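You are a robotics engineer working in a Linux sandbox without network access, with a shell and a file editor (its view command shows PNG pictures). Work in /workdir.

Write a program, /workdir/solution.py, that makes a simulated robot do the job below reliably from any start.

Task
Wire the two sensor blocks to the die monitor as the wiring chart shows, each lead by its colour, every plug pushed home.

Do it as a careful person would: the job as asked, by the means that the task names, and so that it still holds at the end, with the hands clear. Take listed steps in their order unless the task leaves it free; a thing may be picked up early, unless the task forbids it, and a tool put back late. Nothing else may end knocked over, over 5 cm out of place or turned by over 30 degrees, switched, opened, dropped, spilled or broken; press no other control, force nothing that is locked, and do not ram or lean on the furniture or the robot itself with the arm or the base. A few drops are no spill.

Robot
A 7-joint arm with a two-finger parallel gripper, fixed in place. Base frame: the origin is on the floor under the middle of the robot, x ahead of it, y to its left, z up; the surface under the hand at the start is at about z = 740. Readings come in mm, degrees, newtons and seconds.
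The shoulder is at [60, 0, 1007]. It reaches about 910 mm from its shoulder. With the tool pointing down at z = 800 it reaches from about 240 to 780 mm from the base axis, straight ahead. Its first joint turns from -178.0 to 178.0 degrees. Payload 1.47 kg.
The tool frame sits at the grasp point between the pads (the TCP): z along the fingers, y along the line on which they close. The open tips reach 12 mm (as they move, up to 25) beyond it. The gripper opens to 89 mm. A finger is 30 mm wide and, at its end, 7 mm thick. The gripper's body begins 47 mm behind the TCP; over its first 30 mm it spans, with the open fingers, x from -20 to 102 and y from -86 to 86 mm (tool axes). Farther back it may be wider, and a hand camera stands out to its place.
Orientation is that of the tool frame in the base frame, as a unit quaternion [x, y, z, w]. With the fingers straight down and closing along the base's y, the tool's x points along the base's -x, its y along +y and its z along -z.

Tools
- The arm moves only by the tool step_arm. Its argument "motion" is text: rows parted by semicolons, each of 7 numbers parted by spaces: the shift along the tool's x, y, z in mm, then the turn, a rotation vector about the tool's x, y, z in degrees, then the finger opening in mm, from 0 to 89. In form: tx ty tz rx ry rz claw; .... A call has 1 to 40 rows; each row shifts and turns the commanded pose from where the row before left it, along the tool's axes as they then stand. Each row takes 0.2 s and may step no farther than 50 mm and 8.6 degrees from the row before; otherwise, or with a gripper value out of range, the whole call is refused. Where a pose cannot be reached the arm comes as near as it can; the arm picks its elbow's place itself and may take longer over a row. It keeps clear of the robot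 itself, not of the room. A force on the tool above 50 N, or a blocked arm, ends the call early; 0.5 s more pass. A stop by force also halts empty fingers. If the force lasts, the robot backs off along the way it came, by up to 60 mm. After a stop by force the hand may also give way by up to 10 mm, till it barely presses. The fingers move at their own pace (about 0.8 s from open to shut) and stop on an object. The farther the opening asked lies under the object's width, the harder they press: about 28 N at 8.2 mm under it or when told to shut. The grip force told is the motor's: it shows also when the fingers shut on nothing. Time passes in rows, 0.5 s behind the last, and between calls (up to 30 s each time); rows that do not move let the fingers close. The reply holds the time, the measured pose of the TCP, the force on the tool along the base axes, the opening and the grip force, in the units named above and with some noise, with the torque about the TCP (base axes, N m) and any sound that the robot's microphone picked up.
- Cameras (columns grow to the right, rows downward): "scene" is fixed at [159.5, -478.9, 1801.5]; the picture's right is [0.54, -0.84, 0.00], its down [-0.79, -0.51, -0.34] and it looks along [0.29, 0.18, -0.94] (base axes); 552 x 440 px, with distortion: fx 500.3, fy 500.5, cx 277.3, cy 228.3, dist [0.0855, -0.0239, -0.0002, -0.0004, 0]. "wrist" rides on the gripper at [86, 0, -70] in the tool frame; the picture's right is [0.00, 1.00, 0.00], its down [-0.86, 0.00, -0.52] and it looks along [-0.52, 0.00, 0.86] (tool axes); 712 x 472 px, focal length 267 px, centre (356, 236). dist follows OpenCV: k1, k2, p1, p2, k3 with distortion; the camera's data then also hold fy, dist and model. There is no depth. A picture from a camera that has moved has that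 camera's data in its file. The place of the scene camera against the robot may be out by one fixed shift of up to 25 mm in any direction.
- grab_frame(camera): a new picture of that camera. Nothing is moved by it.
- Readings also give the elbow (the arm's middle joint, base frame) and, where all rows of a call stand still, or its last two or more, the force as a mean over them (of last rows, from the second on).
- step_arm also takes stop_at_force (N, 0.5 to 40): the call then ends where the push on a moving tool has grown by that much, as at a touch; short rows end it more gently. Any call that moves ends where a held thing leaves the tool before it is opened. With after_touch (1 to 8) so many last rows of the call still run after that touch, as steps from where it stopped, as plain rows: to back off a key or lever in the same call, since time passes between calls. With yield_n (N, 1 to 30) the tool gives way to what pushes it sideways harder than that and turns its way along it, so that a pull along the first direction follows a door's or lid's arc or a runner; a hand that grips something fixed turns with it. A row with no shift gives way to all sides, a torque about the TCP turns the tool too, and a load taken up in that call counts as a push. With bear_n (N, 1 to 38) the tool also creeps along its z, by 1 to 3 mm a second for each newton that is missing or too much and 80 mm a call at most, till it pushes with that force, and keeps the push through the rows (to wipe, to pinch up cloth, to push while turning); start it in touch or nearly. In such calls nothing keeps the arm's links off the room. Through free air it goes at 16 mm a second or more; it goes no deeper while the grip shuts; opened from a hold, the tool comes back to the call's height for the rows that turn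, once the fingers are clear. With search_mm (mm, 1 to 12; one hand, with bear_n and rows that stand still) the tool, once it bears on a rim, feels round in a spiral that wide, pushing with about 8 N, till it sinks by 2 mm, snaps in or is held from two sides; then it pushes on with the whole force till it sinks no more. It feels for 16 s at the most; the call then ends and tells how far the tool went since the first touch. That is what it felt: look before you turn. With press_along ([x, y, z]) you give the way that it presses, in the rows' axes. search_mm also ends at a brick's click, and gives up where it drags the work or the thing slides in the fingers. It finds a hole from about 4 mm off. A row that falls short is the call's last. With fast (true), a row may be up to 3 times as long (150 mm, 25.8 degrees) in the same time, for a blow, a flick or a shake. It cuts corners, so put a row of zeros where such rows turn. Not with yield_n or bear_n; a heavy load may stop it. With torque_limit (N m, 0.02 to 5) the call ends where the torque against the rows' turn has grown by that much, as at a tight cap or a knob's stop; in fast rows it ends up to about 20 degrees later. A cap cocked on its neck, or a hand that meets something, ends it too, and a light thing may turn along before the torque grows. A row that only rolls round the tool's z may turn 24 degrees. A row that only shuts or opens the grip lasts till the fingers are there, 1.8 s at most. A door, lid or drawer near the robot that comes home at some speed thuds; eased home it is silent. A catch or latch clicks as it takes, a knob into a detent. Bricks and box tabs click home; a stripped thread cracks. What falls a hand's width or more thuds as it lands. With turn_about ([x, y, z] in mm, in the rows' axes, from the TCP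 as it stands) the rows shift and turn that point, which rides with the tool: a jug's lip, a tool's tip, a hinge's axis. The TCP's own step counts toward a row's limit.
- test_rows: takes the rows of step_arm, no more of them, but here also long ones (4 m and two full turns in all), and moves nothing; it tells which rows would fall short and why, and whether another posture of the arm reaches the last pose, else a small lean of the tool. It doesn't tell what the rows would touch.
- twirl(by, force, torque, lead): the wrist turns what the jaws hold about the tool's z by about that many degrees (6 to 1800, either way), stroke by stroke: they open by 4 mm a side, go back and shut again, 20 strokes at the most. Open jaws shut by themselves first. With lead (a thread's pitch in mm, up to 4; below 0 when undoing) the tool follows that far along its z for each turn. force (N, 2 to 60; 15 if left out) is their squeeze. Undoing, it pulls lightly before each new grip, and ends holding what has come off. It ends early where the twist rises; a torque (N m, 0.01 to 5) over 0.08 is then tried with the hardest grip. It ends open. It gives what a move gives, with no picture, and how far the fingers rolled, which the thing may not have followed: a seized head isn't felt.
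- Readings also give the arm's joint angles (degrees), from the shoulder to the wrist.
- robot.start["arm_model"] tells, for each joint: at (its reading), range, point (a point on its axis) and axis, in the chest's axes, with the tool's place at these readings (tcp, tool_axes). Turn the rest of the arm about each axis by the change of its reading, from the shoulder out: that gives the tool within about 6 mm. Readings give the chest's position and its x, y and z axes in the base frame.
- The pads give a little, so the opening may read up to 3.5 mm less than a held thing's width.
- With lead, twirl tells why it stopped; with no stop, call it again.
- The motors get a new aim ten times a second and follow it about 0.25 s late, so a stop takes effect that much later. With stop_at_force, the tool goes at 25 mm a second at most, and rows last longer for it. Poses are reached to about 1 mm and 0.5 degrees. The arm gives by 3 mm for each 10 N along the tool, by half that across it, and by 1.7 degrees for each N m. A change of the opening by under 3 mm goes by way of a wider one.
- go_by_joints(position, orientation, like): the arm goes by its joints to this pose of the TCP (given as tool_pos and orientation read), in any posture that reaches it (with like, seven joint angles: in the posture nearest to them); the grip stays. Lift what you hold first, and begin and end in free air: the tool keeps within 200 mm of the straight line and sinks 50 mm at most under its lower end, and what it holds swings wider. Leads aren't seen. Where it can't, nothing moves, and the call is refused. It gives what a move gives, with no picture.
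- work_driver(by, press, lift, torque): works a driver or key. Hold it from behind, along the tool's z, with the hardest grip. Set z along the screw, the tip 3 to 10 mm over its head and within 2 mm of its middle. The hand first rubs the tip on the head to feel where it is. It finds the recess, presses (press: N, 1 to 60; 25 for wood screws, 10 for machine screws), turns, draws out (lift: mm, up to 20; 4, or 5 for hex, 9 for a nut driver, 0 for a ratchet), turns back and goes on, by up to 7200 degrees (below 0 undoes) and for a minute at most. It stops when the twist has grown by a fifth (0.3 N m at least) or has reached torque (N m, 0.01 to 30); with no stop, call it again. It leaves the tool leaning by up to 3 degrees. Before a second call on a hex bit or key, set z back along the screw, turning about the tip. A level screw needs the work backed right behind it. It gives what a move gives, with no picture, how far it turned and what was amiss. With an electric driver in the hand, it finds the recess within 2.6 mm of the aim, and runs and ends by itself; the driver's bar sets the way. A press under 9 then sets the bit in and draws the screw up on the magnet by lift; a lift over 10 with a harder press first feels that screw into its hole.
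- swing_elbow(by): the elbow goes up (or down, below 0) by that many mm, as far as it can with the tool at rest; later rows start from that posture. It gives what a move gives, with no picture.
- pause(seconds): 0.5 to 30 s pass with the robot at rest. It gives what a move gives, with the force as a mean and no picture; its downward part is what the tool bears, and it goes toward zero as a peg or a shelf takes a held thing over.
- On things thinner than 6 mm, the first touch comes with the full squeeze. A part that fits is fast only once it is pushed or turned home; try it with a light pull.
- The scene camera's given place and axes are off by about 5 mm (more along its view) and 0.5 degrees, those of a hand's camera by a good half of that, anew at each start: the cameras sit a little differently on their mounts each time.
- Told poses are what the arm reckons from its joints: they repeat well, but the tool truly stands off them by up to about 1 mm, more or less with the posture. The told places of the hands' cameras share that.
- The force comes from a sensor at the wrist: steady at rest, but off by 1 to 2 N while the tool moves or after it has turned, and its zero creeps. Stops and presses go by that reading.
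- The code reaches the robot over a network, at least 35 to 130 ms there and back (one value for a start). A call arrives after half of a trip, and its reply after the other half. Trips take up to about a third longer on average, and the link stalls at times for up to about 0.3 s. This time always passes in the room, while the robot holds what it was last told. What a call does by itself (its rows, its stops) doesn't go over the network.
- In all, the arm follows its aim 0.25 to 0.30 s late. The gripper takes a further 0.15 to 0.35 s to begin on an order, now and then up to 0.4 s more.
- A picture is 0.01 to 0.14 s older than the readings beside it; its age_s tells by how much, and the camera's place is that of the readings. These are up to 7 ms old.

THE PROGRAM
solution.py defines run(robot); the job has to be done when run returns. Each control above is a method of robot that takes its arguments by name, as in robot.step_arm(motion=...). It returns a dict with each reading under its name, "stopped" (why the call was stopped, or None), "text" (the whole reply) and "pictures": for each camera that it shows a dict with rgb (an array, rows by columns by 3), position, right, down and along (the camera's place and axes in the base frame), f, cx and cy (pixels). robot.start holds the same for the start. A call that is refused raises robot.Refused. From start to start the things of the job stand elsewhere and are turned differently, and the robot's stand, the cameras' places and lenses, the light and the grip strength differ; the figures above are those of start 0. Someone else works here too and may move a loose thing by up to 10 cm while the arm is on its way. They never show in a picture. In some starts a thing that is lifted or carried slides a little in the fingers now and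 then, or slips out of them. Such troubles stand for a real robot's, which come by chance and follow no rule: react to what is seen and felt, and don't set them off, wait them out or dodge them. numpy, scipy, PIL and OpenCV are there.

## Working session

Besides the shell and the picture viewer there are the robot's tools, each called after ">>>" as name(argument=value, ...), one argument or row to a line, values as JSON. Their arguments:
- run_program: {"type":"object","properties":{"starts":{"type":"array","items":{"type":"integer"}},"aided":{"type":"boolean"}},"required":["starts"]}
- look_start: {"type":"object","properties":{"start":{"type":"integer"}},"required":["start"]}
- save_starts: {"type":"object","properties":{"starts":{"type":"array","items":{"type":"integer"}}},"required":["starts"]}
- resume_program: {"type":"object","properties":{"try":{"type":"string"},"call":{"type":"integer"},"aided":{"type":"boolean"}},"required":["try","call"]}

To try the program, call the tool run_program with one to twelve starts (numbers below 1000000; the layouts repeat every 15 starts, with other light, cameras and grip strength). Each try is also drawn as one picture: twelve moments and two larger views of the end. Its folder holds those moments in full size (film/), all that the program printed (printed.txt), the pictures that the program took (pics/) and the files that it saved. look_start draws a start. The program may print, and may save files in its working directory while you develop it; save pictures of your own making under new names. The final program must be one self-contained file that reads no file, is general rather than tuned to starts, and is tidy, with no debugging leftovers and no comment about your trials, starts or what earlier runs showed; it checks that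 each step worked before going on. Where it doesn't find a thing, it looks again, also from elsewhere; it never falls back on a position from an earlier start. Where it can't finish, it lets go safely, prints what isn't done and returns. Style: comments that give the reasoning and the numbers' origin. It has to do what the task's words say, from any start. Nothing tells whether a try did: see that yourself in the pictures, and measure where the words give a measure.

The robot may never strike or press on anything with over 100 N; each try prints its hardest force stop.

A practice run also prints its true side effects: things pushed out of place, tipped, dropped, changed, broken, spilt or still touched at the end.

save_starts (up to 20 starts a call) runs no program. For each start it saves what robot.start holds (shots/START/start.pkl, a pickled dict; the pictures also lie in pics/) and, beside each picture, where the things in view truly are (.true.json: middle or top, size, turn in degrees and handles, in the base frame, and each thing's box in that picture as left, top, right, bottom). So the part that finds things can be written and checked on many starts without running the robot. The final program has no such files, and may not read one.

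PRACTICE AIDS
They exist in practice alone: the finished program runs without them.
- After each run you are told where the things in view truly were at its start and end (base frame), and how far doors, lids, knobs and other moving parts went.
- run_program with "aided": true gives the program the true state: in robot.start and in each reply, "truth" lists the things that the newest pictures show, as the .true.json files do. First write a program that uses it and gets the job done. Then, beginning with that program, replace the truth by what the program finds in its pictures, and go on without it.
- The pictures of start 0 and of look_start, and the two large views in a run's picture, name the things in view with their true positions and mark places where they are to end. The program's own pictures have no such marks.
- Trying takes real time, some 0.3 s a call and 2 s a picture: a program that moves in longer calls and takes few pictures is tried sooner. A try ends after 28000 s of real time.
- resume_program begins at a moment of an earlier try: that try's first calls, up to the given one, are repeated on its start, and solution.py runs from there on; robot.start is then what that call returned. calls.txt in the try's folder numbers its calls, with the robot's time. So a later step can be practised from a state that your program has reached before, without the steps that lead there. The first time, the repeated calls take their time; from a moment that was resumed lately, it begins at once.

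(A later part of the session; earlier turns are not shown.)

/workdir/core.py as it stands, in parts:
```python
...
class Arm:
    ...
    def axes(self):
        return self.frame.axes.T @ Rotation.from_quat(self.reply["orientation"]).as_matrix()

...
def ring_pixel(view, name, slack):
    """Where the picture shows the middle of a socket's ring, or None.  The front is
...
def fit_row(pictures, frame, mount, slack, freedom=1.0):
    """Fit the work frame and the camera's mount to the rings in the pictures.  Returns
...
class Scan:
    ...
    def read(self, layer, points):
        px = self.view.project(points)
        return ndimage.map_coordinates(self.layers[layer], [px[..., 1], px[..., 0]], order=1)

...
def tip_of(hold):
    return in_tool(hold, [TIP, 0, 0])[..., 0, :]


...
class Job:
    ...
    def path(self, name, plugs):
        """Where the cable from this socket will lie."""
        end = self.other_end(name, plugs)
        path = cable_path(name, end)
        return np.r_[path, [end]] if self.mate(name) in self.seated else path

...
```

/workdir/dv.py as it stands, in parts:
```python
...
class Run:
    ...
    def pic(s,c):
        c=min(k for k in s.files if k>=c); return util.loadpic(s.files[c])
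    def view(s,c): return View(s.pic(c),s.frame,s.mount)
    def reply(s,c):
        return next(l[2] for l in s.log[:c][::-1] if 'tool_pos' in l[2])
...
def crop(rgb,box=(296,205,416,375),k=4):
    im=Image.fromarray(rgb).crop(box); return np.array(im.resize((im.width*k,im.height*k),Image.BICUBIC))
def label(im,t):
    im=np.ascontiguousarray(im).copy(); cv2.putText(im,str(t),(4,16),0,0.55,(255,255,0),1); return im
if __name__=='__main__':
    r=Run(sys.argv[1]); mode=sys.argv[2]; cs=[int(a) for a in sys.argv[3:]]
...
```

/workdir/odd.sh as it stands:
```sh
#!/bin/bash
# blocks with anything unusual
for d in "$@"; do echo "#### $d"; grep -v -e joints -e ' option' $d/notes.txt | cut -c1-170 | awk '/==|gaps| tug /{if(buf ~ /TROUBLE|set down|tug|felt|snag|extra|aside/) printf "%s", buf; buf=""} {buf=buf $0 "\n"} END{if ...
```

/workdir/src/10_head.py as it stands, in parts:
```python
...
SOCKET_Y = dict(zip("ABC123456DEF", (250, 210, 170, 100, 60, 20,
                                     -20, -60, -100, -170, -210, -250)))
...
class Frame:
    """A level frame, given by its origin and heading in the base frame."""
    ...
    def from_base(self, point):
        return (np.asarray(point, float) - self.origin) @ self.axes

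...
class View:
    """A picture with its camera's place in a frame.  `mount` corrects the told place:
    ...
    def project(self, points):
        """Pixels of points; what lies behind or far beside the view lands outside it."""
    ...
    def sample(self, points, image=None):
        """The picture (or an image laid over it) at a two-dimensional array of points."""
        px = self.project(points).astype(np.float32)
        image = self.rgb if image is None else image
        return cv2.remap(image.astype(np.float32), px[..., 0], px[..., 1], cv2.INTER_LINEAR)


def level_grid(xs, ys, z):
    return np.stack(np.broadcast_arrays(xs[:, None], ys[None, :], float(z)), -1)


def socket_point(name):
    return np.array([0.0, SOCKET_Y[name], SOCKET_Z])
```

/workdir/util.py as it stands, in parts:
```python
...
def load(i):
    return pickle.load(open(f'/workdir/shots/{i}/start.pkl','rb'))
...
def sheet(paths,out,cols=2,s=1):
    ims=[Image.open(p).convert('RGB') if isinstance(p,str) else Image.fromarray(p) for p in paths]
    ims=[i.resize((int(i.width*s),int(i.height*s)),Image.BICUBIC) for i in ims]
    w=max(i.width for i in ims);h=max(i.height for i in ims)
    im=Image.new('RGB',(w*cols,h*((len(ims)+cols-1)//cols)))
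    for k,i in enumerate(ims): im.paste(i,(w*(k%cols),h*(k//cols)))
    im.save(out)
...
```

View /workdir/v/s.png

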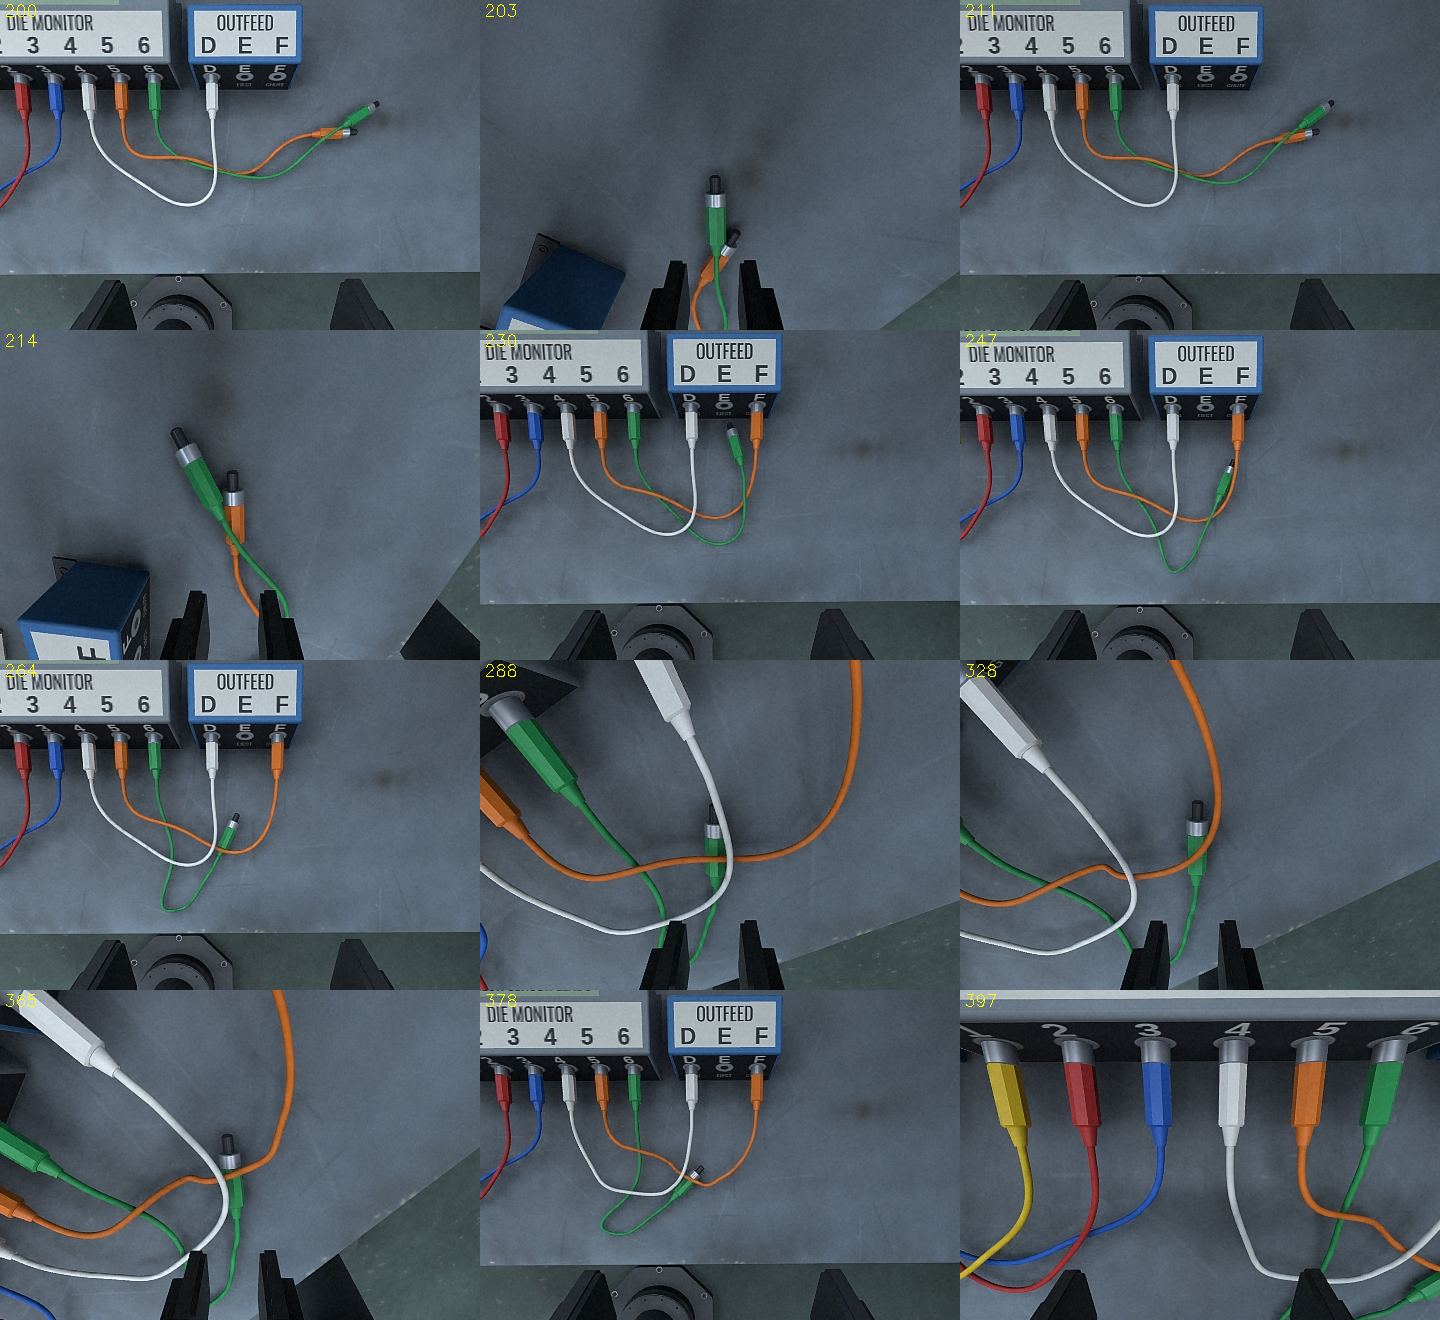

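```bash
cd /workdir && ./odd.sh runs/016_start{88,103,118,75,90,62,55,56} | grep -v -e ' hold ' -e ' close ' -e ' held ' | cut -c1-130; python - <<'E'
from dv import *
import glob,os
seen=set()
for d in sorted(glob.glob('runs/01[456]_start*')):
    n=os.path.basename(d); L=int(n.split('start')[1])%15
    if L in seen: continue
    seen.add(L); r=Run(n); v=r.view(17)
    xs=np.arange(-330.,-200.,1); out=[]
    for y in (-330,-200,200,330):
        g=level_grid(xs,np.arange(y-30.,y+30,3),0); s=np.median(v.sample(g),1); b=(s[:,2]-s[:,1])/s.mean(1)+np.log(s.mean(1))*.3
        out.append(xs[np.argmax(ndimage.gaussian_filter1d(b,2,order=1))])
    print(L,out,r.frame.from_base([0,0,740]).round())
E
```

```text
#### runs/016_start88
 20 == plug 1 yellow
 27 width 14.1 short 3.04 25.1
 33 set down [-179.8 -0.17 7.50] [-0.31 -0.51 0.82 -0.10 -0.27 0.31] 14.1
 94 == aside 2 red
101 width 14.7 short 0.12 25.0
106 set down [-194.6 69.0 7.50] [-0.53 0.19 1.20 0.02 0.00 0.04] 14.7
166 == plug C red
173 width 14.7 short 1.19 24.9
179 pushed [7.79 1.22 -0.70 -0.10 -0.60 -0.25] [-1.98 0.16 0.40] None 14.7
183 extra {'the tool went since the first touch': [6.9, 5.4, 1.7]}
184 extra {'heard': 'pop'}
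186 pushed [13.1 1.67 -2.10 0.21 -0.77 -0.05] [1.43 2.11 -3.30] snap 14.7
203 == plug B blue
210 width 14.7 short 0.40 24.9
216 set down [-158.0 292.7 7.50] [0.54 -0.20 -0.00 -0.19 -0.45 0.06] 14.7
277 tug D [-207.8 -275.1 7.50] [-190.0 -194.0 2.40] [-169.8 -116.6 2.40] (0.00 [-190.0 -194.0 25.0 -96.0 0.00 0.00] 24)
283 width 4.00 short 1.03 24.8
284 tugged [-169.6 -117.9 36.9] None 4.00
#### runs/016_start103
 18 == plug 1 yellow
 25 width 14.3 short 3.73 28.0
 31 set down [-178.4 -0.55 7.50] [0.13 0.35 1.41 0.14 -0.05 0.10] 14.3
 91 == aside 2 red
 98 width 14.7 short 0.50 28.2
103 set down [-194.1 68.8 7.50] [0.93 -0.41 -0.10 -0.12 0.11 0.04] 14.7
181 == plug B blue
188 width 14.7 short 0.52 27.9
194 set down [-167.1 294.8 7.50] [-0.48 0.65 0.28 -0.12 -0.13 0.19] 14.7
255 tug D [-206.8 -275.4 7.50] [-192.0 -210.0 2.40] [-172.4 -132.4 2.40] (0.29 [-192.0 -210.0 25.0 -102.0 0.00 0.00] 24)
261 width 2.10 short 3.32 28.2
262 tugged [-172.9 -131.6 39.7] None 2.10
#### runs/016_start118
 18 == plug 1 yellow
 25 width 13.2 short 3.56 21.4
 31 set down [-188.4 -10.5 7.50] [-0.41 0.15 0.41 0.05 -0.20 0.05] 13.2
 91 == aside 2 red
 98 width 14.0 short 0.70 20.6
103 set down [-154.2 18.6 7.50] [-0.21 -0.66 0.20 -0.06 -0.11 -0.04] 14.0
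181 == plug B blue
188 width 14.8 short 1.25 20.5
194 set down [-124.2 292.3 7.50] [0.22 0.52 0.18 -0.36 -0.04 0.25] 14.8
255 == plug D white
262 width 14.0 short 0.23 20.9
267 set down [-164.8 -258.1 7.50] [0.18 -0.56 -0.20 -0.10 -0.10 0.10] 14.0
#### runs/016_start75
 73 == aside 3 blue
 80 width 14.3 short 0.47 27.7
 86 set down [-88.6 38.8 7.50] [0.02 -0.63 0.30 0.09 0.08 -0.08] 14.3
110 == aside 2 red
117 width 13.9 short 0.14 27.9
122 set down [-182.9 62.9 7.50] [0.09 -0.19 -0.00 -0.14 -0.01 0.32] 13.9
236 == plug F orange
243 width 11.2 short 1.00 27.4
243 TROUBLE F no grip: the fingers stood 1 mm short and 11 mm apart
249 == plug E green
256 width 15.0 short 1.06 27.9
261 set down [-95.4 -311.4 7.50] [0.61 -0.82 0.10 -0.02 -0.04 -0.30] 15.0
#### runs/016_start90
 75 == aside 3 blue
 82 width 14.4 short 1.01 28.0
 88 set down [-88.6 39.0 7.50] [1.27 0.15 0.21 0.30 -0.19 0.33] 14.4
 93 == plug 1 yellow
100 width 14.7 short 0.63 27.4
106 pushed [11.8 0.70 -3.90 -0.30 -1.85 0.49] [-0.80 0.30 0.30] None 14.7
110 extra {'the tool went since the first touch': [4.5, -0.2, -3.7]}
113 pushed [12.7 0.20 0.30 -0.00 -0.11 0.00] [-0.90 0.20 0.60] None 14.7
116 pushed [12.2 0.80 -0.40 0.02 -0.23 0.11] [-1.00 0.60 0.10] None 14.7
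119 pushed [15.6 0.80 -0.20 0.01 -0.81 0.12] [-0.80 -0.10 0.10] None 14.7
122 pushed [10.6 0.80 0.70 -0.07 -0.34 0.25] [-2.60 0.90 0.50] None 14.7
125 pushed [20.3 0.49 -0.90 0.23 -0.92 0.23] [-4.00 1.40 1.70] snap 14.7
130 == aside 2 red
137 width 14.7 short 0.14 28.0
142 set down [-183.0 62.6 7.50] [0.16 0.58 0.40 0.07 -0.08 -0.08] 14.7
256 == plug F orange
263 width 3.90 short 0.16 26.0
263 TROUBLE F no grip: the fingers stood 0 mm short and 4 mm apart
268 == plug E green
275 width 14.7 short 0.59 27.5
280 set down [-106.0 -301.1 7.50] [0.24 -0.13 0.10 0.08 -0.16 0.23] 14.7
304 == plug F orange
311 width 14.7 short 0.32 27.6
318 set down [-190.4 -286.4 7.50] [0.22 -0.51 0.70 0.06 -0.07 0.19] 14.7
318 TROUBLE F the plug has slid too far in the fingers
#### runs/016_start62
 18 == aside 4 white
 25 width 14.9 short 1.78 28.1
 30 set down [-207.5 -79.6 7.50] [-0.41 0.18 0.40 0.10 -0.11 -0.15] 14.9
 73 == plug 2 red
 80 width 14.4 short 0.50 27.5
 88 set down [-128.3 -18.4 7.50] [0.29 0.28 0.39 0.26 -0.30 0.13] 13.9
 88 TROUBLE 2 the plug is not seen straight in the fingers
#### runs/016_start55
 90 == aside 2 red
 97 width 14.0 short 0.75 24.8
102 set down [-157.3 16.1 7.50] [0.19 0.27 0.60 0.09 -0.11 -0.07] 14.0
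145 == plug B blue
152 width 14.0 short 0.76 24.4
158 set down [-106.3 300.6 7.50] [-0.31 -0.08 0.74 0.01 0.01 -0.36] 14.0
#### runs/016_start56
 36 == aside 5 orange
 43 width 14.4 short 0.31 28.3
 49 set down [-160.1 -23.4 7.50] [-0.12 -0.05 0.43 0.40 -0.08 0.10] 14.4
109 == aside 2 red
116 width 14.1 short 0.57 27.5
121 set down [-145.3 5.69 7.50] [0.82 -0.09 -0.30 0.01 -0.15 0.06] 13.7
235 == plug E green
242 width 0.00 short 6.18 21.7
242 TROUBLE E no grip: the fingers stood 6 mm short and 0 mm apart
247 == plug F orange
254 width 14.1 short 1.59 27.8
259 set down [-170.1 -316.8 7.50] [0.05 -0.85 -0.15 -0.27 0.36 0.02] 14.1
5 [np.float64(-255.0), np.float64(-255.0), np.float64(-255.0), np.float64(-254.0)] [-666.   51.   -0.]
8 [np.float64(-204.0), np.float64(-255.0), np.float64(-254.0), np.float64(-254.0)] [-616.   51.   -2.]
10 [np.float64(-255.0), np.float64(-232.0), np.float64(-254.0), np.float64(-216.0)] [-616.  201.   -0.]
11 [np.float64(-255.0), np.float64(-255.0), np.float64(-255.0), np.float64(-255.0)] [-615.   99.   -0.]
12 [np.float64(-254.0), np.float64(-254.0), np.float64(-254.0), np.float64(-255.0)] [-666.   48.   -1.]
13 [np.float64(-255.0), np.float64(-255.0), np.float64(-255.0), np.float64(-255.0)] [-665.  102.   -0.]
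14 [np.float64(-253.0), np.float64(-254.0), np.float64(-255.0), np.float64(-255.0)] [-665.  151.   -1.]
0 [np.float64(-255.0), np.float64(-255.0), np.float64(-256.0), np.float64(-203.0)] [-565.  251.   -0.]
1 [np.float64(-256.0), np.float64(-241.0), np.float64(-255.0), np.float64(-254.0)] [-612.  154.    0.]
2 [np.float64(-207.0), np.float64(-255.0), np.float64(-269.0), np.float64(-255.0)] [-666.   99.    0.]
3 [np.float64(-255.0), np.float64(-255.0), np.float64(-274.0), np.float64(-227.0)] [-563.  250.    0.]
4 [np.float64(-215.0), np.float64(-222.0), np.float64(-254.0), np.float64(-254.0)] [-615.    1.   -1.]
6 [np.float64(-206.0), np.float64(-254.0), np.float64(-254.0), np.float64(-254.0)] [-666.   49.   -1.]
7 [np.float64(-254.0), np.float64(-255.0), np.float64(-254.0), np.float64(-254.0)] [-665.  100.   -1.]
9 [np.float64(-255.0), np.float64(-278.0), np.float64(-255.0), np.float64(-255.0)] [-665.  151.   -0.]
```

```bash
cd /workdir && for a in "90 96 126" "90 307 318" "88 169 186" "62 76 88"; do set -- $a; echo "# $1"; grep -v -e joints -e option runs/016_start$1/notes.txt | awk -v a=$2 -v b=$3 '$1>=a && $1<=b' | grep -e close -e held -e felt | cut -c1-140; done; python - <<'E'
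from dv import *
ims=[]
for n,c in (('90',103),('90',85+50),('90',314),('88',176),('62',83)):
    r=Run('016_start'+n); c=min(k for k in r.files if k>=c); ims.append(label(crop(r.pic(c)['rgb'],(306,195,406,365),3),f'{n}:{c}'))
util.sheet(ims,'v/s.png',cols=5)
E
```

```text
# 90
 96 close (yellow [-177.3 58.4 7.50] -85.0 0.96) (0.00 [-177.3 58.4 27.0 -85.0 0.00 0.00] 24)
103 held 14.7 [-0.56 0.00 19.4 0.16] [-4.28 1.26 17.2 12.0] [-4.52 1.26 5.39]
110 felt [-3.11 -0.01 -5.02] stopped in row 3: it sank and bears again, or is held from two sides; the commanded pose is now the measured on
# 90
307 close (orange [-150.4 -306.4 7.50] -75.4 0.96) (1.53 [-149.4 -310.3 27.0 -75.4 0.00 0.00] 24)
314 held 14.7 [-4.30 0.00 19.6 0.50] [-7.53 1.18 20.4 2.63] [-3.26 1.18 2.23]
# 88
169 close (red [-136.0 335.8 7.50] 87.9 0.94) (0.00 [-136.0 335.8 27.0 87.9 0.00 0.00] 24)
176 held 14.7 [0.22 0.00 20.2 -0.05] [2.00 2.66 21.0 -0.36] [1.78 2.66 0.56]
183 felt [6.74 -2.58 1.00] stopped in row 3: it sank and bears again, or is held from two sides; the commanded pose is now the measured one
# 62
 76 close (red [-38.3 -38.4 7.50] -87.1 0.91) (1.61 [-42.7 -38.6 28.4 -87.1 0.00 12.0] 24)
 84 held 14.4 [0.54 0.00 21.3 -0.10] None False
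```

View /workdir/v/s.png

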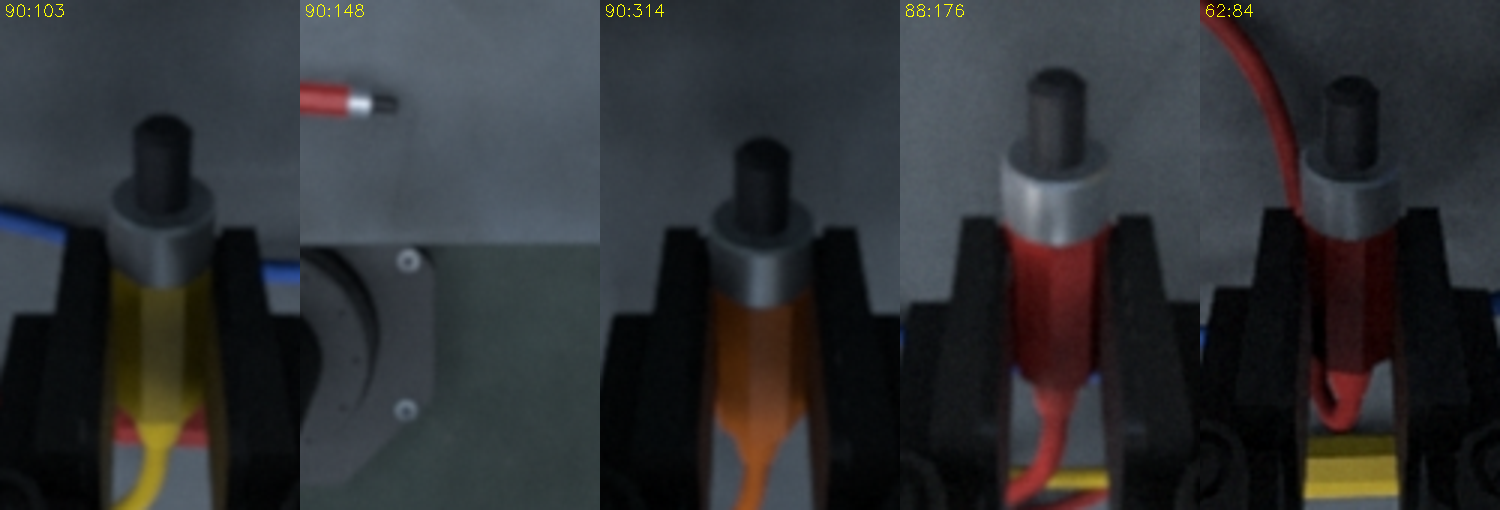

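```bash
cd /workdir && grep -e frame -e ' held' -e pushed runs/016_start88/notes.txt | cut -c1-112; grep -h frame runs/01[456]_start*/notes.txt | awk '{print $7,$8,$9,$10,$11,$12,$13,$14,$15,$16,$17,$18}' | paste - - ; for d in runs/01[456]_start*; do grep ' held' $d/notes.txt | grep -v None | tr -d '[]' | awk '{s+=$9;n++} END{printf "%.1f ", s/n}'; done
```

```text
 18 frame [541.7 398.4 740.1] 45.4 [0.93 0.24 -0.67 0.21 -0.05 -0.17] (12 8 0 4 7 4 7)
 50 held 14.5 [0.20 0.00 20.4 0.21] [3.15 3.03 21.0 -1.52] [2.93 3.03 -0.54]
 53 pushed [18.1 -1.97 -0.70 -0.62 -0.48 0.32] [-0.79 -1.76 -0.60] snap 14.5
 68 held 14.1 [-0.51 0.00 19.8 0.11] [0.62 3.18 20.4 -0.63] [1.13 3.18 0.09]
 71 pushed [16.3 -1.32 -0.50 -0.51 -0.87 -0.01] [-1.00 -1.41 -0.70] snap 14.1
 86 held 14.1 [0.09 0.00 19.9 0.09] [1.75 2.96 19.9 0.25] [1.66 2.96 0.10]
 89 pushed [17.9 -1.83 0.00 -0.36 -0.70 -0.20] [-1.35 -1.48 -0.50] snap 14.1
122 held 14.7 [-0.30 0.00 19.6 -0.21] [-1.66 3.44 20.2 -1.27] [-1.37 3.44 -0.08]
125 pushed [18.0 -2.32 -0.50 -0.26 -0.62 0.01] [-1.43 -1.83 -0.20] snap 14.7
140 held 14.7 [0.54 0.00 19.2 0.05] [-2.25 3.23 20.3 -0.56] [-2.79 3.23 0.70]
143 pushed [18.2 -1.55 -0.40 -0.15 -0.54 -0.40] [-1.28 -1.26 0.20] snap 14.7
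158 held 14.7 [0.40 0.00 19.7 0.16] [-1.60 3.33 19.9 0.40] [-2.00 3.33 0.31]
161 pushed [18.4 -2.61 -0.10 -0.51 -0.41 -0.08] [-1.64 -1.61 0.10] snap 14.7
176 held 14.7 [0.22 0.00 20.2 -0.05] [2.00 2.66 21.0 -0.36] [1.78 2.66 0.56]
179 pushed [7.79 1.22 -0.70 -0.10 -0.60 -0.25] [-1.98 0.16 0.40] None 14.7
183 felt [6.74 -2.58 1.00] stopped in row 3: it sank and bears again, or is held from two sides; the commanded p
186 pushed [13.1 1.67 -2.10 0.21 -0.77 -0.05] [1.43 2.11 -3.30] snap 14.7
233 held 14.5 [-0.78 0.00 19.9 -0.00] [-0.93 3.08 20.9 0.30] [-0.16 3.08 1.21]
236 pushed [18.6 -1.76 0.00 -0.51 -0.09 -0.21] [-2.06 -1.89 0.50] snap 14.5
251 held 14.5 [0.35 0.00 20.0 -0.18] [2.18 2.86 20.6 -0.53] [1.83 2.86 0.41]
254 pushed [20.1 -0.29 -1.20 -0.15 -0.88 -0.63] [-0.50 -1.34 -1.70] snap 14.5
269 held 14.7 [0.20 0.00 19.7 -0.12] [-0.40 3.32 19.7 -0.38] [-0.60 3.32 -0.16]
272 pushed [16.4 -1.82 -0.10 -0.62 0.12 -0.30] [-1.14 -1.41 -0.70] snap 14.5
300 held 14.7 [0.36 0.00 19.9 -0.15] [-2.27 3.30 20.4 1.35] [-2.64 3.30 1.49]
303 pushed [15.8 -1.74 0.30 -0.47 -0.32 0.13] [-1.57 -1.40 -0.30] snap 14.7
318 held 14.7 [-0.50 0.00 19.8 -0.26] [-3.77 3.40 20.8 0.30] [-3.27 3.40 1.32]
321 pushed [15.5 -1.46 0.10 -0.51 -0.81 -0.16] [-0.65 -1.62 -0.50] snap 14.7
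343 pushed [0.28 -0.14 0.40 -0.00 -0.74 0.31] [-3.87 2.22 0.70] None 14.5
353 pushed [0.21 -0.21 0.10 -0.00 -0.48 0.33] [-2.68 1.29 0.50] None 14.7
363 pushed [0.21 -0.21 -0.20 -0.00 -0.27 0.24] [-0.56 1.42 0.00] None 14.7
[2.10 2.56 -0.96 0.06 0.31 -0.03] (12 8 4 7 4 7)	[-2.55 0.08 -2.75 -0.40 0.01 0.02] (12 9 4 6 4 7)
[2.94 3.30 2.35 0.12 -0.01 0.08] (12 9 4 7 4 7)	[-2.37 -2.05 -1.43 -0.80 0.02 0.03] (12 8 4 7 4 7)
[-1.06 1.81 -3.04 -0.00 -0.06 0.14] (12 9 4 7 4 7)	[0.46 1.70 -3.14 0.31 -0.11 -0.15] (12 9 4 7 4 7)
[5.57 1.69 -3.44 0.01 -0.36 -0.06] (12 5 3 7 4 7)	[0.94 1.45 0.12 -0.15 -0.14 -0.19] (12 10 4 7 4 7)
[2.22 0.97 0.06 -0.65 -0.32 -0.48] (12 8 4 6 4 6)	[1.63 1.93 5.50 0.04 0.31 0.19] (12 9 4 7 4 7)
[1.55 0.93 -1.24 -0.16 0.04 -0.48] (12 9 4 7 4 7)	[-1.34 -0.51 -2.60 -0.21 0.10 0.08] (12 9 4 7 4 7)
[0.09 -0.22 -0.64 0.03 0.26 0.04] (12 9 4 7 4 7)	[-0.06 0.84 -3.93 -0.19 0.14 0.16] (12 9 4 7 4 7)
[-0.88 2.12 -2.69 -0.10 -0.07 -0.18] (12 9 4 7 4 7)	[2.80 -1.29 2.93 0.22 -0.02 -0.13] (12 8 4 7 4 7)
[2.92 -0.47 -3.30 0.30 -0.16 0.24] (12 9 4 7 4 7)	[-1.58 0.38 3.22 -0.44 -0.06 -0.11] (12 9 4 7 4 7)
[0.79 0.83 0.14 -0.06 0.16 -0.05] (12 9 4 7 4 7)	[2.22 1.12 2.68 -0.13 -0.06 -0.41] (12 9 4 7 4 7)
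[-2.15 1.35 5.46 0.54 0.25 0.03] (12 9 4 7 4 7)	[0.11 -0.61 6.85 -0.09 -0.10 -0.15] (12 9 4 7 4 7)
[-0.14 0.71 -0.92 -0.10 0.15 0.12] (12 10 4 7 4 7)	[-0.49 1.01 2.82 -0.13 0.16 -0.13] (12 9 4 7 4 7)
[2.27 -1.39 -0.78 -0.22 0.17 -0.08] (12 9 4 7 4 7)	[-1.33 -0.02 -2.13 -0.04 0.38 -0.05] (12 9 4 7 4 7)
[2.91 1.67 -2.70 -0.02 0.25 0.30] (12 8 4 7 4 7)	[0.16 0.40 4.64 -0.25 0.07 -0.11] (12 9 4 7 4 7)
[1.43 0.72 0.05 -0.07 0.19 -0.01] (12 10 4 7 4 7)	[0.26 -0.29 -7.96 -0.04 0.08 0.03] (12 8 4 7 4 7)
[-0.15 -1.13 7.33 0.04 0.19 0.12] (12 9 4 7 4 7)	[0.06 -0.22 1.04 -0.16 0.10 0.13] (12 10 4 7 4 7)
[1.37 0.04 3.86 -0.28 -0.02 0.28] (12 9 4 7 4 7)	[-1.84 -1.65 4.27 0.20 -0.07 0.13] (12 9 4 7 4 7)
[0.93 0.24 -0.67 0.21 -0.05 -0.17] (12 8 0 4 7 4	[-1.27 -3.05 0.20 -0.28 -0.09 0.05] (10 9 0 4 7 4
1.2 1.1 0.6 -0.7 -1.1 0.6 1.2 0.5 1.8 0.2 -0.5 -0.3 -0.1 -0.6 1.1 -1.2 -0.6 1.0 -1.2 0.2 -0.3 0.6 -0.3 -0.8 0.8 -0.6 -0.8 -0.1 0.0 -0.0 0.1 -0.5 1.5 -0.4 3.1 1.3 
```

```bash
cd /workdir && grep -h frame runs/016_start*/notes.txt | cut -c1-100; cat > t_cal.py <<'E'
from dv import *
import sys
r=Run(sys.argv[1]); cs=sorted(r.files); n=int(open(r.dir+'/notes.txt').read().split(' frame')[0].split()[-1]); cs=[c for c in cs if c<=n]
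pics=[r.pic(c) for c in cs]
for c,p in zip(cs,pics):
    v=View(p,r.frame,r.mount); out=[]
    for s in SOCKET_Y:
        px=ring_pixel(v,s,4)
        if px is not None: out.append(f'{s}:'+','.join(f'{x:.1f}' for x in (v.project(socket_point(s))-px)*np.linalg.norm(socket_point(s)-v.origin)/267))
    print(c,v.origin.round(),' '.join(out))
for drop in (None,*range(len(pics)-4)):
    f,m=r.frame,r.mount; ps=[p for k,p in enumerate(pics) if k!=drop]
    for sl,fr in ((10,.3),(4,1.),(4,1.)): f,m,k=fit_row(ps,f,m,sl,fr)
    print(drop,f.origin.round(1),round(f.heading,2),m.round(2),k)
util.sheet([label(p['rgb'][::2,::2],c) for c,p in zip(cs,pics)],'v/s.png',cols=4)
E
python t_cal.py 016_start88; grep joints runs/016_start88/notes.txt | head -6;  grep joints runs/015_start73/notes.txt | head -5
```

```text
 16 frame [540.2 398.7 740.5] 45.1 [2.27 -1.39 -0.78 -0.22 0.17 -0.08] (12 9 4 7 4 7)
 16 frame [539.1 399.7 740.5] 45.1 [-1.33 -0.02 -2.13 -0.04 0.38 -0.05] (12 9 4 7 4 7)
 16 frame [505.2 435.7 741.0] 45.0 [2.91 1.67 -2.70 -0.02 0.25 0.30] (12 8 4 7 4 7)
 16 frame [575.4 293.0 740.9] 45.2 [0.16 0.40 4.64 -0.25 0.07 -0.11] (12 9 4 7 4 7)
 16 frame [505.1 363.2 741.1] 45.0 [1.43 0.72 0.05 -0.07 0.19 -0.01] (12 10 4 7 4 7)
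 16 frame [539.9 397.9 740.1] 45.0 [0.26 -0.29 -7.96 -0.04 0.08 0.03] (12 8 4 7 4 7)
 16 frame [576.3 222.2 740.0] 44.9 [-0.15 -1.13 7.33 0.04 0.19 0.12] (12 9 4 7 4 7)
 16 frame [575.9 363.9 741.0] 45.0 [0.06 -0.22 1.04 -0.16 0.10 0.13] (12 10 4 7 4 7)
 16 frame [577.3 363.6 741.7] 45.1 [1.37 0.04 3.86 -0.28 -0.02 0.28] (12 9 4 7 4 7)
 16 frame [565.3 -249.2 740.3] 0.08 [-1.84 -1.65 4.27 0.20 -0.07 0.13] (12 9 4 7 4 7)
 18 frame [541.7 398.4 740.1] 45.4 [0.93 0.24 -0.67 0.21 -0.05 -0.17] (12 8 0 4 7 4 7)
 18 frame [564.5 -251.6 741.0] 0.02 [-1.27 -3.05 0.20 -0.28 -0.09 0.05] (10 9 0 4 7 4 7)
2 [-215.    4.  382.] A:-0.3,-0.2 B:-0.2,-0.1 C:-0.3,-0.1 1:-0.3,-0.1 2:-0.3,-0.1 3:-0.3,-0.0 4:-0.3,-0.3 5:-0.4,-0.2 6:-0.5,-0.2 D:-0.4,-0.2 E:-0.7,-0.1 F:-0.6,-0.2
4 [-106.   -1.  331.] A:0.9,-0.9 B:0.7,-0.7 2:0.1,0.1 3:-0.0,0.2 4:-0.0,0.2 5:-0.1,0.4 6:-0.1,0.7 E:0.4,1.3 F:0.6,1.5
6 [-66.  92. 345.] 
9 [-74.  71. 194.] A:1.0,-0.2 B:0.8,-0.1 C:0.5,0.0 1:0.2,0.6
11 [-120.   44.  190.] A:0.3,0.8 B:0.1,0.4 C:-0.1,0.0 1:-0.2,-0.3 2:-0.1,-0.4 3:0.1,-0.4 4:0.9,-0.1
15 [-74. -73. 194.] 6:-0.2,-0.7 D:0.4,-0.4 E:0.7,-0.2 F:1.0,-0.0
17 [-118.  -46.  191.] 3:-0.2,0.1 4:-0.4,0.5 5:-0.4,0.6 6:-0.4,0.6 D:-0.2,0.5 E:-0.0,0.4 F:0.1,0.3
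None [541.7 398.4 740.1] 45.42 [ 0.92  0.25 -0.67  0.21 -0.05 -0.17] [12, 8, 0, 4, 7, 4, 7]
0 [541.6 398.3 740.1] 45.29 [-0.59 -0.22 -0.47  0.07  0.28 -0.01] [9, 0, 4, 7, 4, 7]
1 [542.  398.  739.1] 45.06 [-0.37 -0.8   0.2   0.05  0.05  0.17] [12, 0, 4, 7, 4, 7]
2 [541.7 398.4 740.1] 45.42 [ 0.92  0.25 -0.67  0.21 -0.05 -0.17] [12, 8, 4, 7, 4, 7]
  1 joints (18.6 -43.2 25.4 162.9 46.8 16.0 -33.1)
  3 joints (-4.00 23.2 41.3 146.5 -6.60 -57.1 -13.6)
  5 joints (16.1 17.9 30.5 141.1 -8.30 -45.7 -6.20)
  7 joints (50.9 8.20 4.80 115.3 -1.00 56.6 71.1)
 13 joints (20.3 14.8 1.80 106.3 -0.40 58.9 -83.1)
 19 joints (29.6 -28.5 5.10 143.8 11.1 40.5 -17.7)
  1 joints (21.3 -43.0 25.0 162.7 46.6 16.4 -33.4)
  3 joints (-5.20 23.3 44.2 146.2 -4.00 -56.7 -15.3)
  5 joints (53.0 8.70 2.90 113.7 -0.50 57.5 71.4)
 11 joints (19.4 14.6 3.20 105.8 -0.70 59.6 -81.7)
 17 joints (29.6 -28.4 5.70 143.6 10.7 40.3 -16.4)
```

View /workdir/v/s.png

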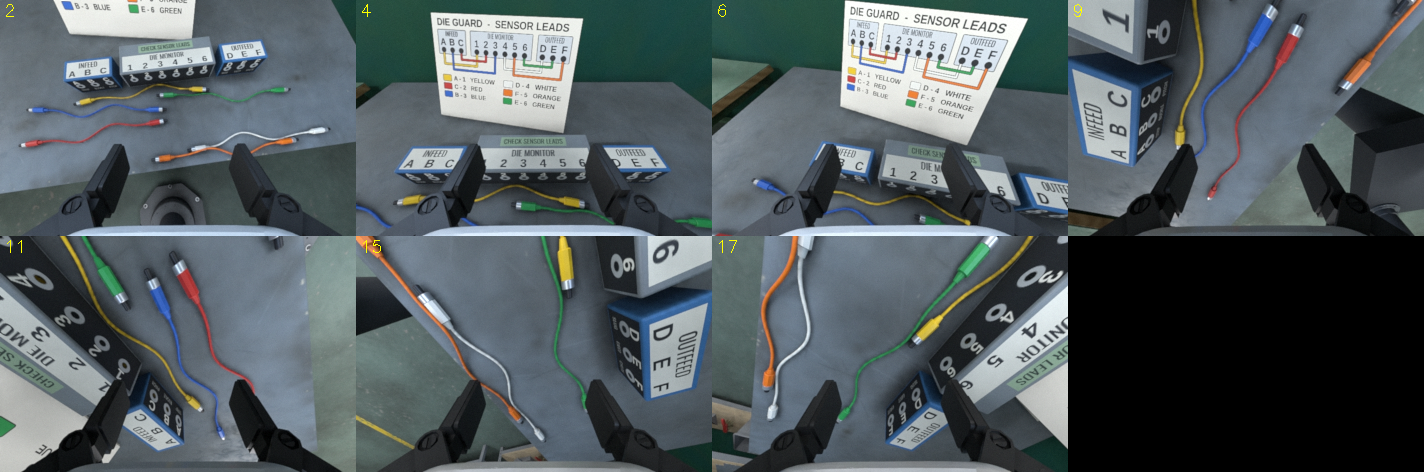

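```bash
cd /workdir && cat > t_cal2.py <<'E'
from dv import *
import re,os,glob
from multiprocessing import Pool
def data(d):
    r=Run(os.path.basename(d)); txt=open(d+'/notes.txt').read(); n=int(txt.split(' frame')[0].split()[-1])
    pics=[r.pic(c) for c in sorted(r.files) if c<=n]; S=[]
    for p in pics:
        v=View(p,r.frame,r.mount); f={s:ring_pixel(v,s,4) for s in SOCKET_Y}; ns=[s for s in f if f[s] is not None]
        S.append(({k:x for k,x in p.items() if k!='rgb'}|{'rgb':None},np.reshape([socket_point(s) for s in ns],(-1,3)),np.reshape([f[s] for s in ns],(-1,2))))
    ins=[]; held=None
    for l in txt.split('\n'):
        m=re.match(r'\s*\d+ == plug (\w)',l)
        if m: name=m[1]; held=None
        if ' held ' in l and 'None' not in l:
            g=[np.array(x.split(),float) for x in re.findall(r'\[(.*?)\]',l)]; held=(int(l.split()[0]),g[0],g[1],g[2])
        if ' pushed ' in l and held:
            if 'snap' in l and abs(held[3][2])<2 and abs(held[2][3]-held[1][3])<3:
                p=r.pic(held[0]); ins.append((name,{k:x for k,x in p.items() if k!='rgb'}|{'rgb':None},r.reply(held[0]),held[1],held[2],r.reply(int(l.split()[0]))))
            held=None
    return d,S,ins,(r.frame.origin,r.frame.heading),r.mount
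if __name__=='__main__':
    with Pool(2) as p: pickle.dump(p.map(data,sorted(glob.glob('runs/01[456]_start*'))),open('cal.pkl','wb'))
E
python t_cal2.py && cat > t_cal3.py <<'E'
from dv import *
D=pickle.load(open('cal.pkl','rb'))
def fit(S,x0,wf,pm=(10,1.),zs=5):
    def res(x):
        o=[]
        for k,(p,pts,px) in enumerate(S):
            v=View(p,Frame(x[:3],x[3]),x[4:]); d=np.linalg.norm(pts-v.origin,axis=1)[:,None]
            w=1 if k>=len(S)-4 else wf[0] if k==0 else wf[1]
            o.append(((v.project(pts)-px)*d/p['f']*w).ravel())
        return np.r_[np.concatenate(o),x[4:7]/pm[0],x[7:]/pm[1],(x[2]-740)/zs]
    return optimize.least_squares(res,x0,loss='soft_l1',f_scale=.4).x
def ev(wf,**k):
    E=[]
    for d,S,ins,f,m in D:
        x=fit(S,np.r_[f[0],f[1],m],wf,**k); F=Frame(x[:3],x[3]); e=[]
        for name,p,rh,h0,h,re in ins:
            A=Rotation.from_quat(rh['orientation']).as_matrix(); I=Frame((0,0,0)); a,b=View(p,I,m),View(p,I,x[4:])
            t=(((rh['tool_pos']+A@tip_of(h)-a.origin)@a.axes)@b.axes.T+b.origin-rh['tool_pos'])@A
            A=Rotation.from_quat(re['orientation']).as_matrix(); t[2]=tip_of(h0)[2]
            q=F.from_base(re['tool_pos']+A@t)-socket_point(name); q0=F.from_base(re['tool_pos']+A@(t*[1,0,1]))-socket_point(name)
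            e.append((q[1],q0[1],(q[1]+q0[1])/2,q[2],t[1]))
        E.append(np.array(e))
    a=np.concatenate(E); M=np.array([e.mean(0) for e in E])
    print(wf,k,'mean',a.mean(0).round(2),'sd',a.std(0).round(2),'worst run',np.abs(M-a.mean(0)).max(0).round(1))
print('y with seen tip, y with tip at 0, half, z, seen tip y')
for wf in ((1,1),(1,0),(.5,.5),(.5,0),(.25,.25),(0,0)): ev(wf)
ev((.5,0),zs=1); ev((.25,.25),zs=1); ev((.25,.25),pm=(5,.5))
E
python t_cal3.py
```

```text
multiprocessing.pool.RemoteTraceback: 
"""
Traceback (most recent call last):
  File "/workdir/t_cal2.py", line 15, in data
    g=[np.array(x.split(),float) for x in re.findall(r'\[(.*?)\]',l)]; held=(int(l.split()[0]),g[0],g[1],g[2])
                                                                                                    ~^^^
IndexError: list index out of range
"""

The above exception was the direct cause of the following exception:

Traceback (most recent call last):
  File "/workdir/t_cal2.py", line 22, in <module>
    with Pool(2) as p: pickle.dump(p.map(data,sorted(glob.glob('runs/01[456]_start*'))),open('cal.pkl','wb'))
                                   ~~~~~^^^^^^^^^^^^^^^^^^^^^^^^^^^^^^^^^^^^^^^^^^^^^^^
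IndexError: list index out of range
python3.13: can't open file '/workdir/t_cal3.py': [Errno 2] No such file or directory
```

```bash
cd /workdir && sed -i "s/if ' held ' in l and 'None' not in l:/if re.match(r' *[0-9]+ held ',l) and 'None' not in l:/" t_cal2.py && python t_cal2.py; cat > t_cal3.py <<'E'
from dv import *
D=pickle.load(open('cal.pkl','rb'))
def fit(S,x0,wf,pm=(10,1.),zs=5):
    def res(x):
        o=[]
        for k,(p,pts,px) in enumerate(S):
            v=View(p,Frame(x[:3],x[3]),x[4:]); d=np.linalg.norm(pts-v.origin,axis=1)[:,None]
            w=1 if k>=len(S)-4 else wf[0] if k==0 else wf[1]
            o.append(((v.project(pts)-px)*d/p['f']*w).ravel())
        return np.r_[np.concatenate(o),x[4:7]/pm[0],x[7:]/pm[1],(x[2]-740)/zs]
    return optimize.least_squares(res,x0,loss='soft_l1',f_scale=.4).x
def ev(wf,**k):
    E=[]
    for d,S,ins,f,m in D:
        x=fit(S,np.r_[f[0],f[1],m],wf,**k); F=Frame(x[:3],x[3]); e=[]
        for name,p,rh,h0,h,re in ins:
            A=Rotation.from_quat(rh['orientation']).as_matrix(); I=Frame((0,0,0)); a,b=View(p,I,m),View(p,I,x[4:])
            t=(((rh['tool_pos']+A@tip_of(h)-a.origin)@a.axes)@b.axes.T+b.origin-rh['tool_pos'])@A
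            A=Rotation.from_quat(re['orientation']).as_matrix(); t[2]=tip_of(h0)[2]
            q=F.from_base(re['tool_pos']+A@t)-socket_point(name); q0=F.from_base(re['tool_pos']+A@(t*[1,0,1]))-socket_point(name)
            e.append((q[1],q0[1],(q[1]+q0[1])/2,q[2],t[1]))
        E.append(np.array(e))
    a=np.concatenate(E); M=np.array([e.mean(0) for e in E])
    print(wf,k,'mean',a.mean(0).round(2),'sd',a.std(0).round(2),'worst run',np.abs(M-a.mean(0)).max(0).round(1))
print('y with seen tip, y with tip at 0, half, z, seen tip y')
for wf in ((1,1),(1,0),(.5,.5),(.5,0),(.25,.25),(0,0)): ev(wf)
ev((.5,0),zs=1); ev((.25,.25),zs=1); ev((.25,.25),pm=(5,.5))
E
python t_cal3.py
```

```text
y with seen tip, y with tip at 0, half, z, seen tip y
(1, 1) {} mean [-0.26 -0.11 -0.19 -0.49  0.15] sd [0.6  0.86 0.57 0.46 0.94] worst run [1.8 1.7 1.3 0.6 3. ]
(1, 0) {} mean [-0.2  -0.09 -0.15 -0.7   0.11] sd [0.41 0.88 0.54 0.71 0.85] worst run [0.7 1.9 1.  1.9 2. ]
(0.5, 0.5) {} mean [-0.21 -0.11 -0.16 -0.51  0.1 ] sd [0.51 0.86 0.54 0.47 0.91] worst run [1.4 1.7 1.1 0.7 2.7]
(0.5, 0) {} mean [-0.17 -0.09 -0.13 -0.71  0.08] sd [0.43 0.89 0.55 0.72 0.85] worst run [0.8 1.9 1.  1.8 2. ]
(0.25, 0.25) {} mean [-0.19 -0.1  -0.15 -0.53  0.09] sd [0.41 0.86 0.51 0.49 0.88] worst run [0.9 1.6 1.  0.9 2.4]
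(0, 0) {} mean [-0.14 -0.06 -0.1   0.02  0.08] sd [0.47 0.91 0.58 0.76 0.85] worst run [1.  1.7 1.  1.7 2. ]
(0.5, 0) {'zs': 1} mean [-0.16 -0.09 -0.12 -0.47  0.07] sd [0.43 0.88 0.55 0.63 0.86] worst run [0.9 1.9 1.  1.7 2. ]
(0.25, 0.25) {'zs': 1} mean [-0.19 -0.1  -0.15 -0.37  0.08] sd [0.41 0.86 0.51 0.48 0.88] worst run [0.9 1.6 1.  0.7 2.3]
(0.25, 0.25) {'pm': (5, 0.5)} mean [-0.19 -0.1  -0.15 -0.52  0.09] sd [0.41 0.86 0.52 0.5  0.87] worst run [0.9 1.6 1.  0.8 2.4]
```

```bash
cd /workdir && for a in "015_start60 218 226" "016_start75 236 244" "016_start90 256 264" "016_start56 235 243"; do set -- $a; grep -v -e joints runs/$1/notes.txt | awk -v a=$2 -v b=$3 '$1>=a && $1<=b' | grep -e close -e option | cut -c1-120; done; python - <<'E'
from dv import *
ims=[]
for n,c,d in (('015_start60',221,230),('016_start75',239,249),('016_start90',259,268),('016_start56',238,247)):
    r=Run(n); ims.append(label(crop(r.pic(c)['rgb'],(276,150,436,330),2),f'{n[4:]}:{c}'))
for n,c,d in (('015_start60',218,230),('016_start75',236,249),('016_start90',256,268),('016_start56',235,247)):
    r=Run(n); ims.append(label(np.vstack([crop(r.pic(k)['rgb'],(380,100,540,190),2) for k in (c,d)]),f'{c} / {d}'))
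util.sheet(ims,'v/s.png',cols=4)
E
```

```text
218 option E [-123.4 -339.1] -64.8 0.92 0.00 0.00 3.73 (5.00 [10.0 0.00])
218 option F [-148.1 -306.1] -73.1 0.94 0.00 0.00 2.84 (2.71 [0.00 0.00])
221 close (orange [-148.3 -307.3 7.50] -73.1 0.96) (4.06 [-149.7 -302.5 27.0 -73.1 0.00 0.00] 24)
236 option E [-125.0 -339.1] -66.1 0.93 0.00 0.00 3.75 (5.00 [10.0 0.00])
236 option F [-148.9 -305.8] -73.9 0.92 0.00 0.00 2.88 (2.78 [0.00 0.00])
239 close (orange [-148.5 -306.1 7.50] -74.1 0.93) (4.23 [-149.9 -301.3 27.0 -74.1 0.00 0.00] 24)
256 option E [-125.1 -336.4] -63.9 0.88 0.00 0.00 3.75 (5.00 [10.0 0.00])
256 option F [-150.1 -303.7] -71.0 0.94 0.00 0.00 2.49 (1.99 [0.00 0.00])
259 close (orange [-149.6 -304.4 7.50] -72.6 0.97) (4.48 [-151.1 -299.6 27.0 -72.6 0.00 0.00] 24)
235 option E [-106.2 -353.6] -70.4 0.92 0.00 0.00 5.89 (9.66 [0.00 0.00])
235 option F [-127.4 -335.7] -80.8 0.96 0.00 0.00 6.11 (9.67 [0.00 0.00])
238 close (green [-105.2 -354.7 7.50] -70.3 0.94) (9.82 [-98.5 -373.5 27.0 -70.3 0.00 0.00] 24)
```

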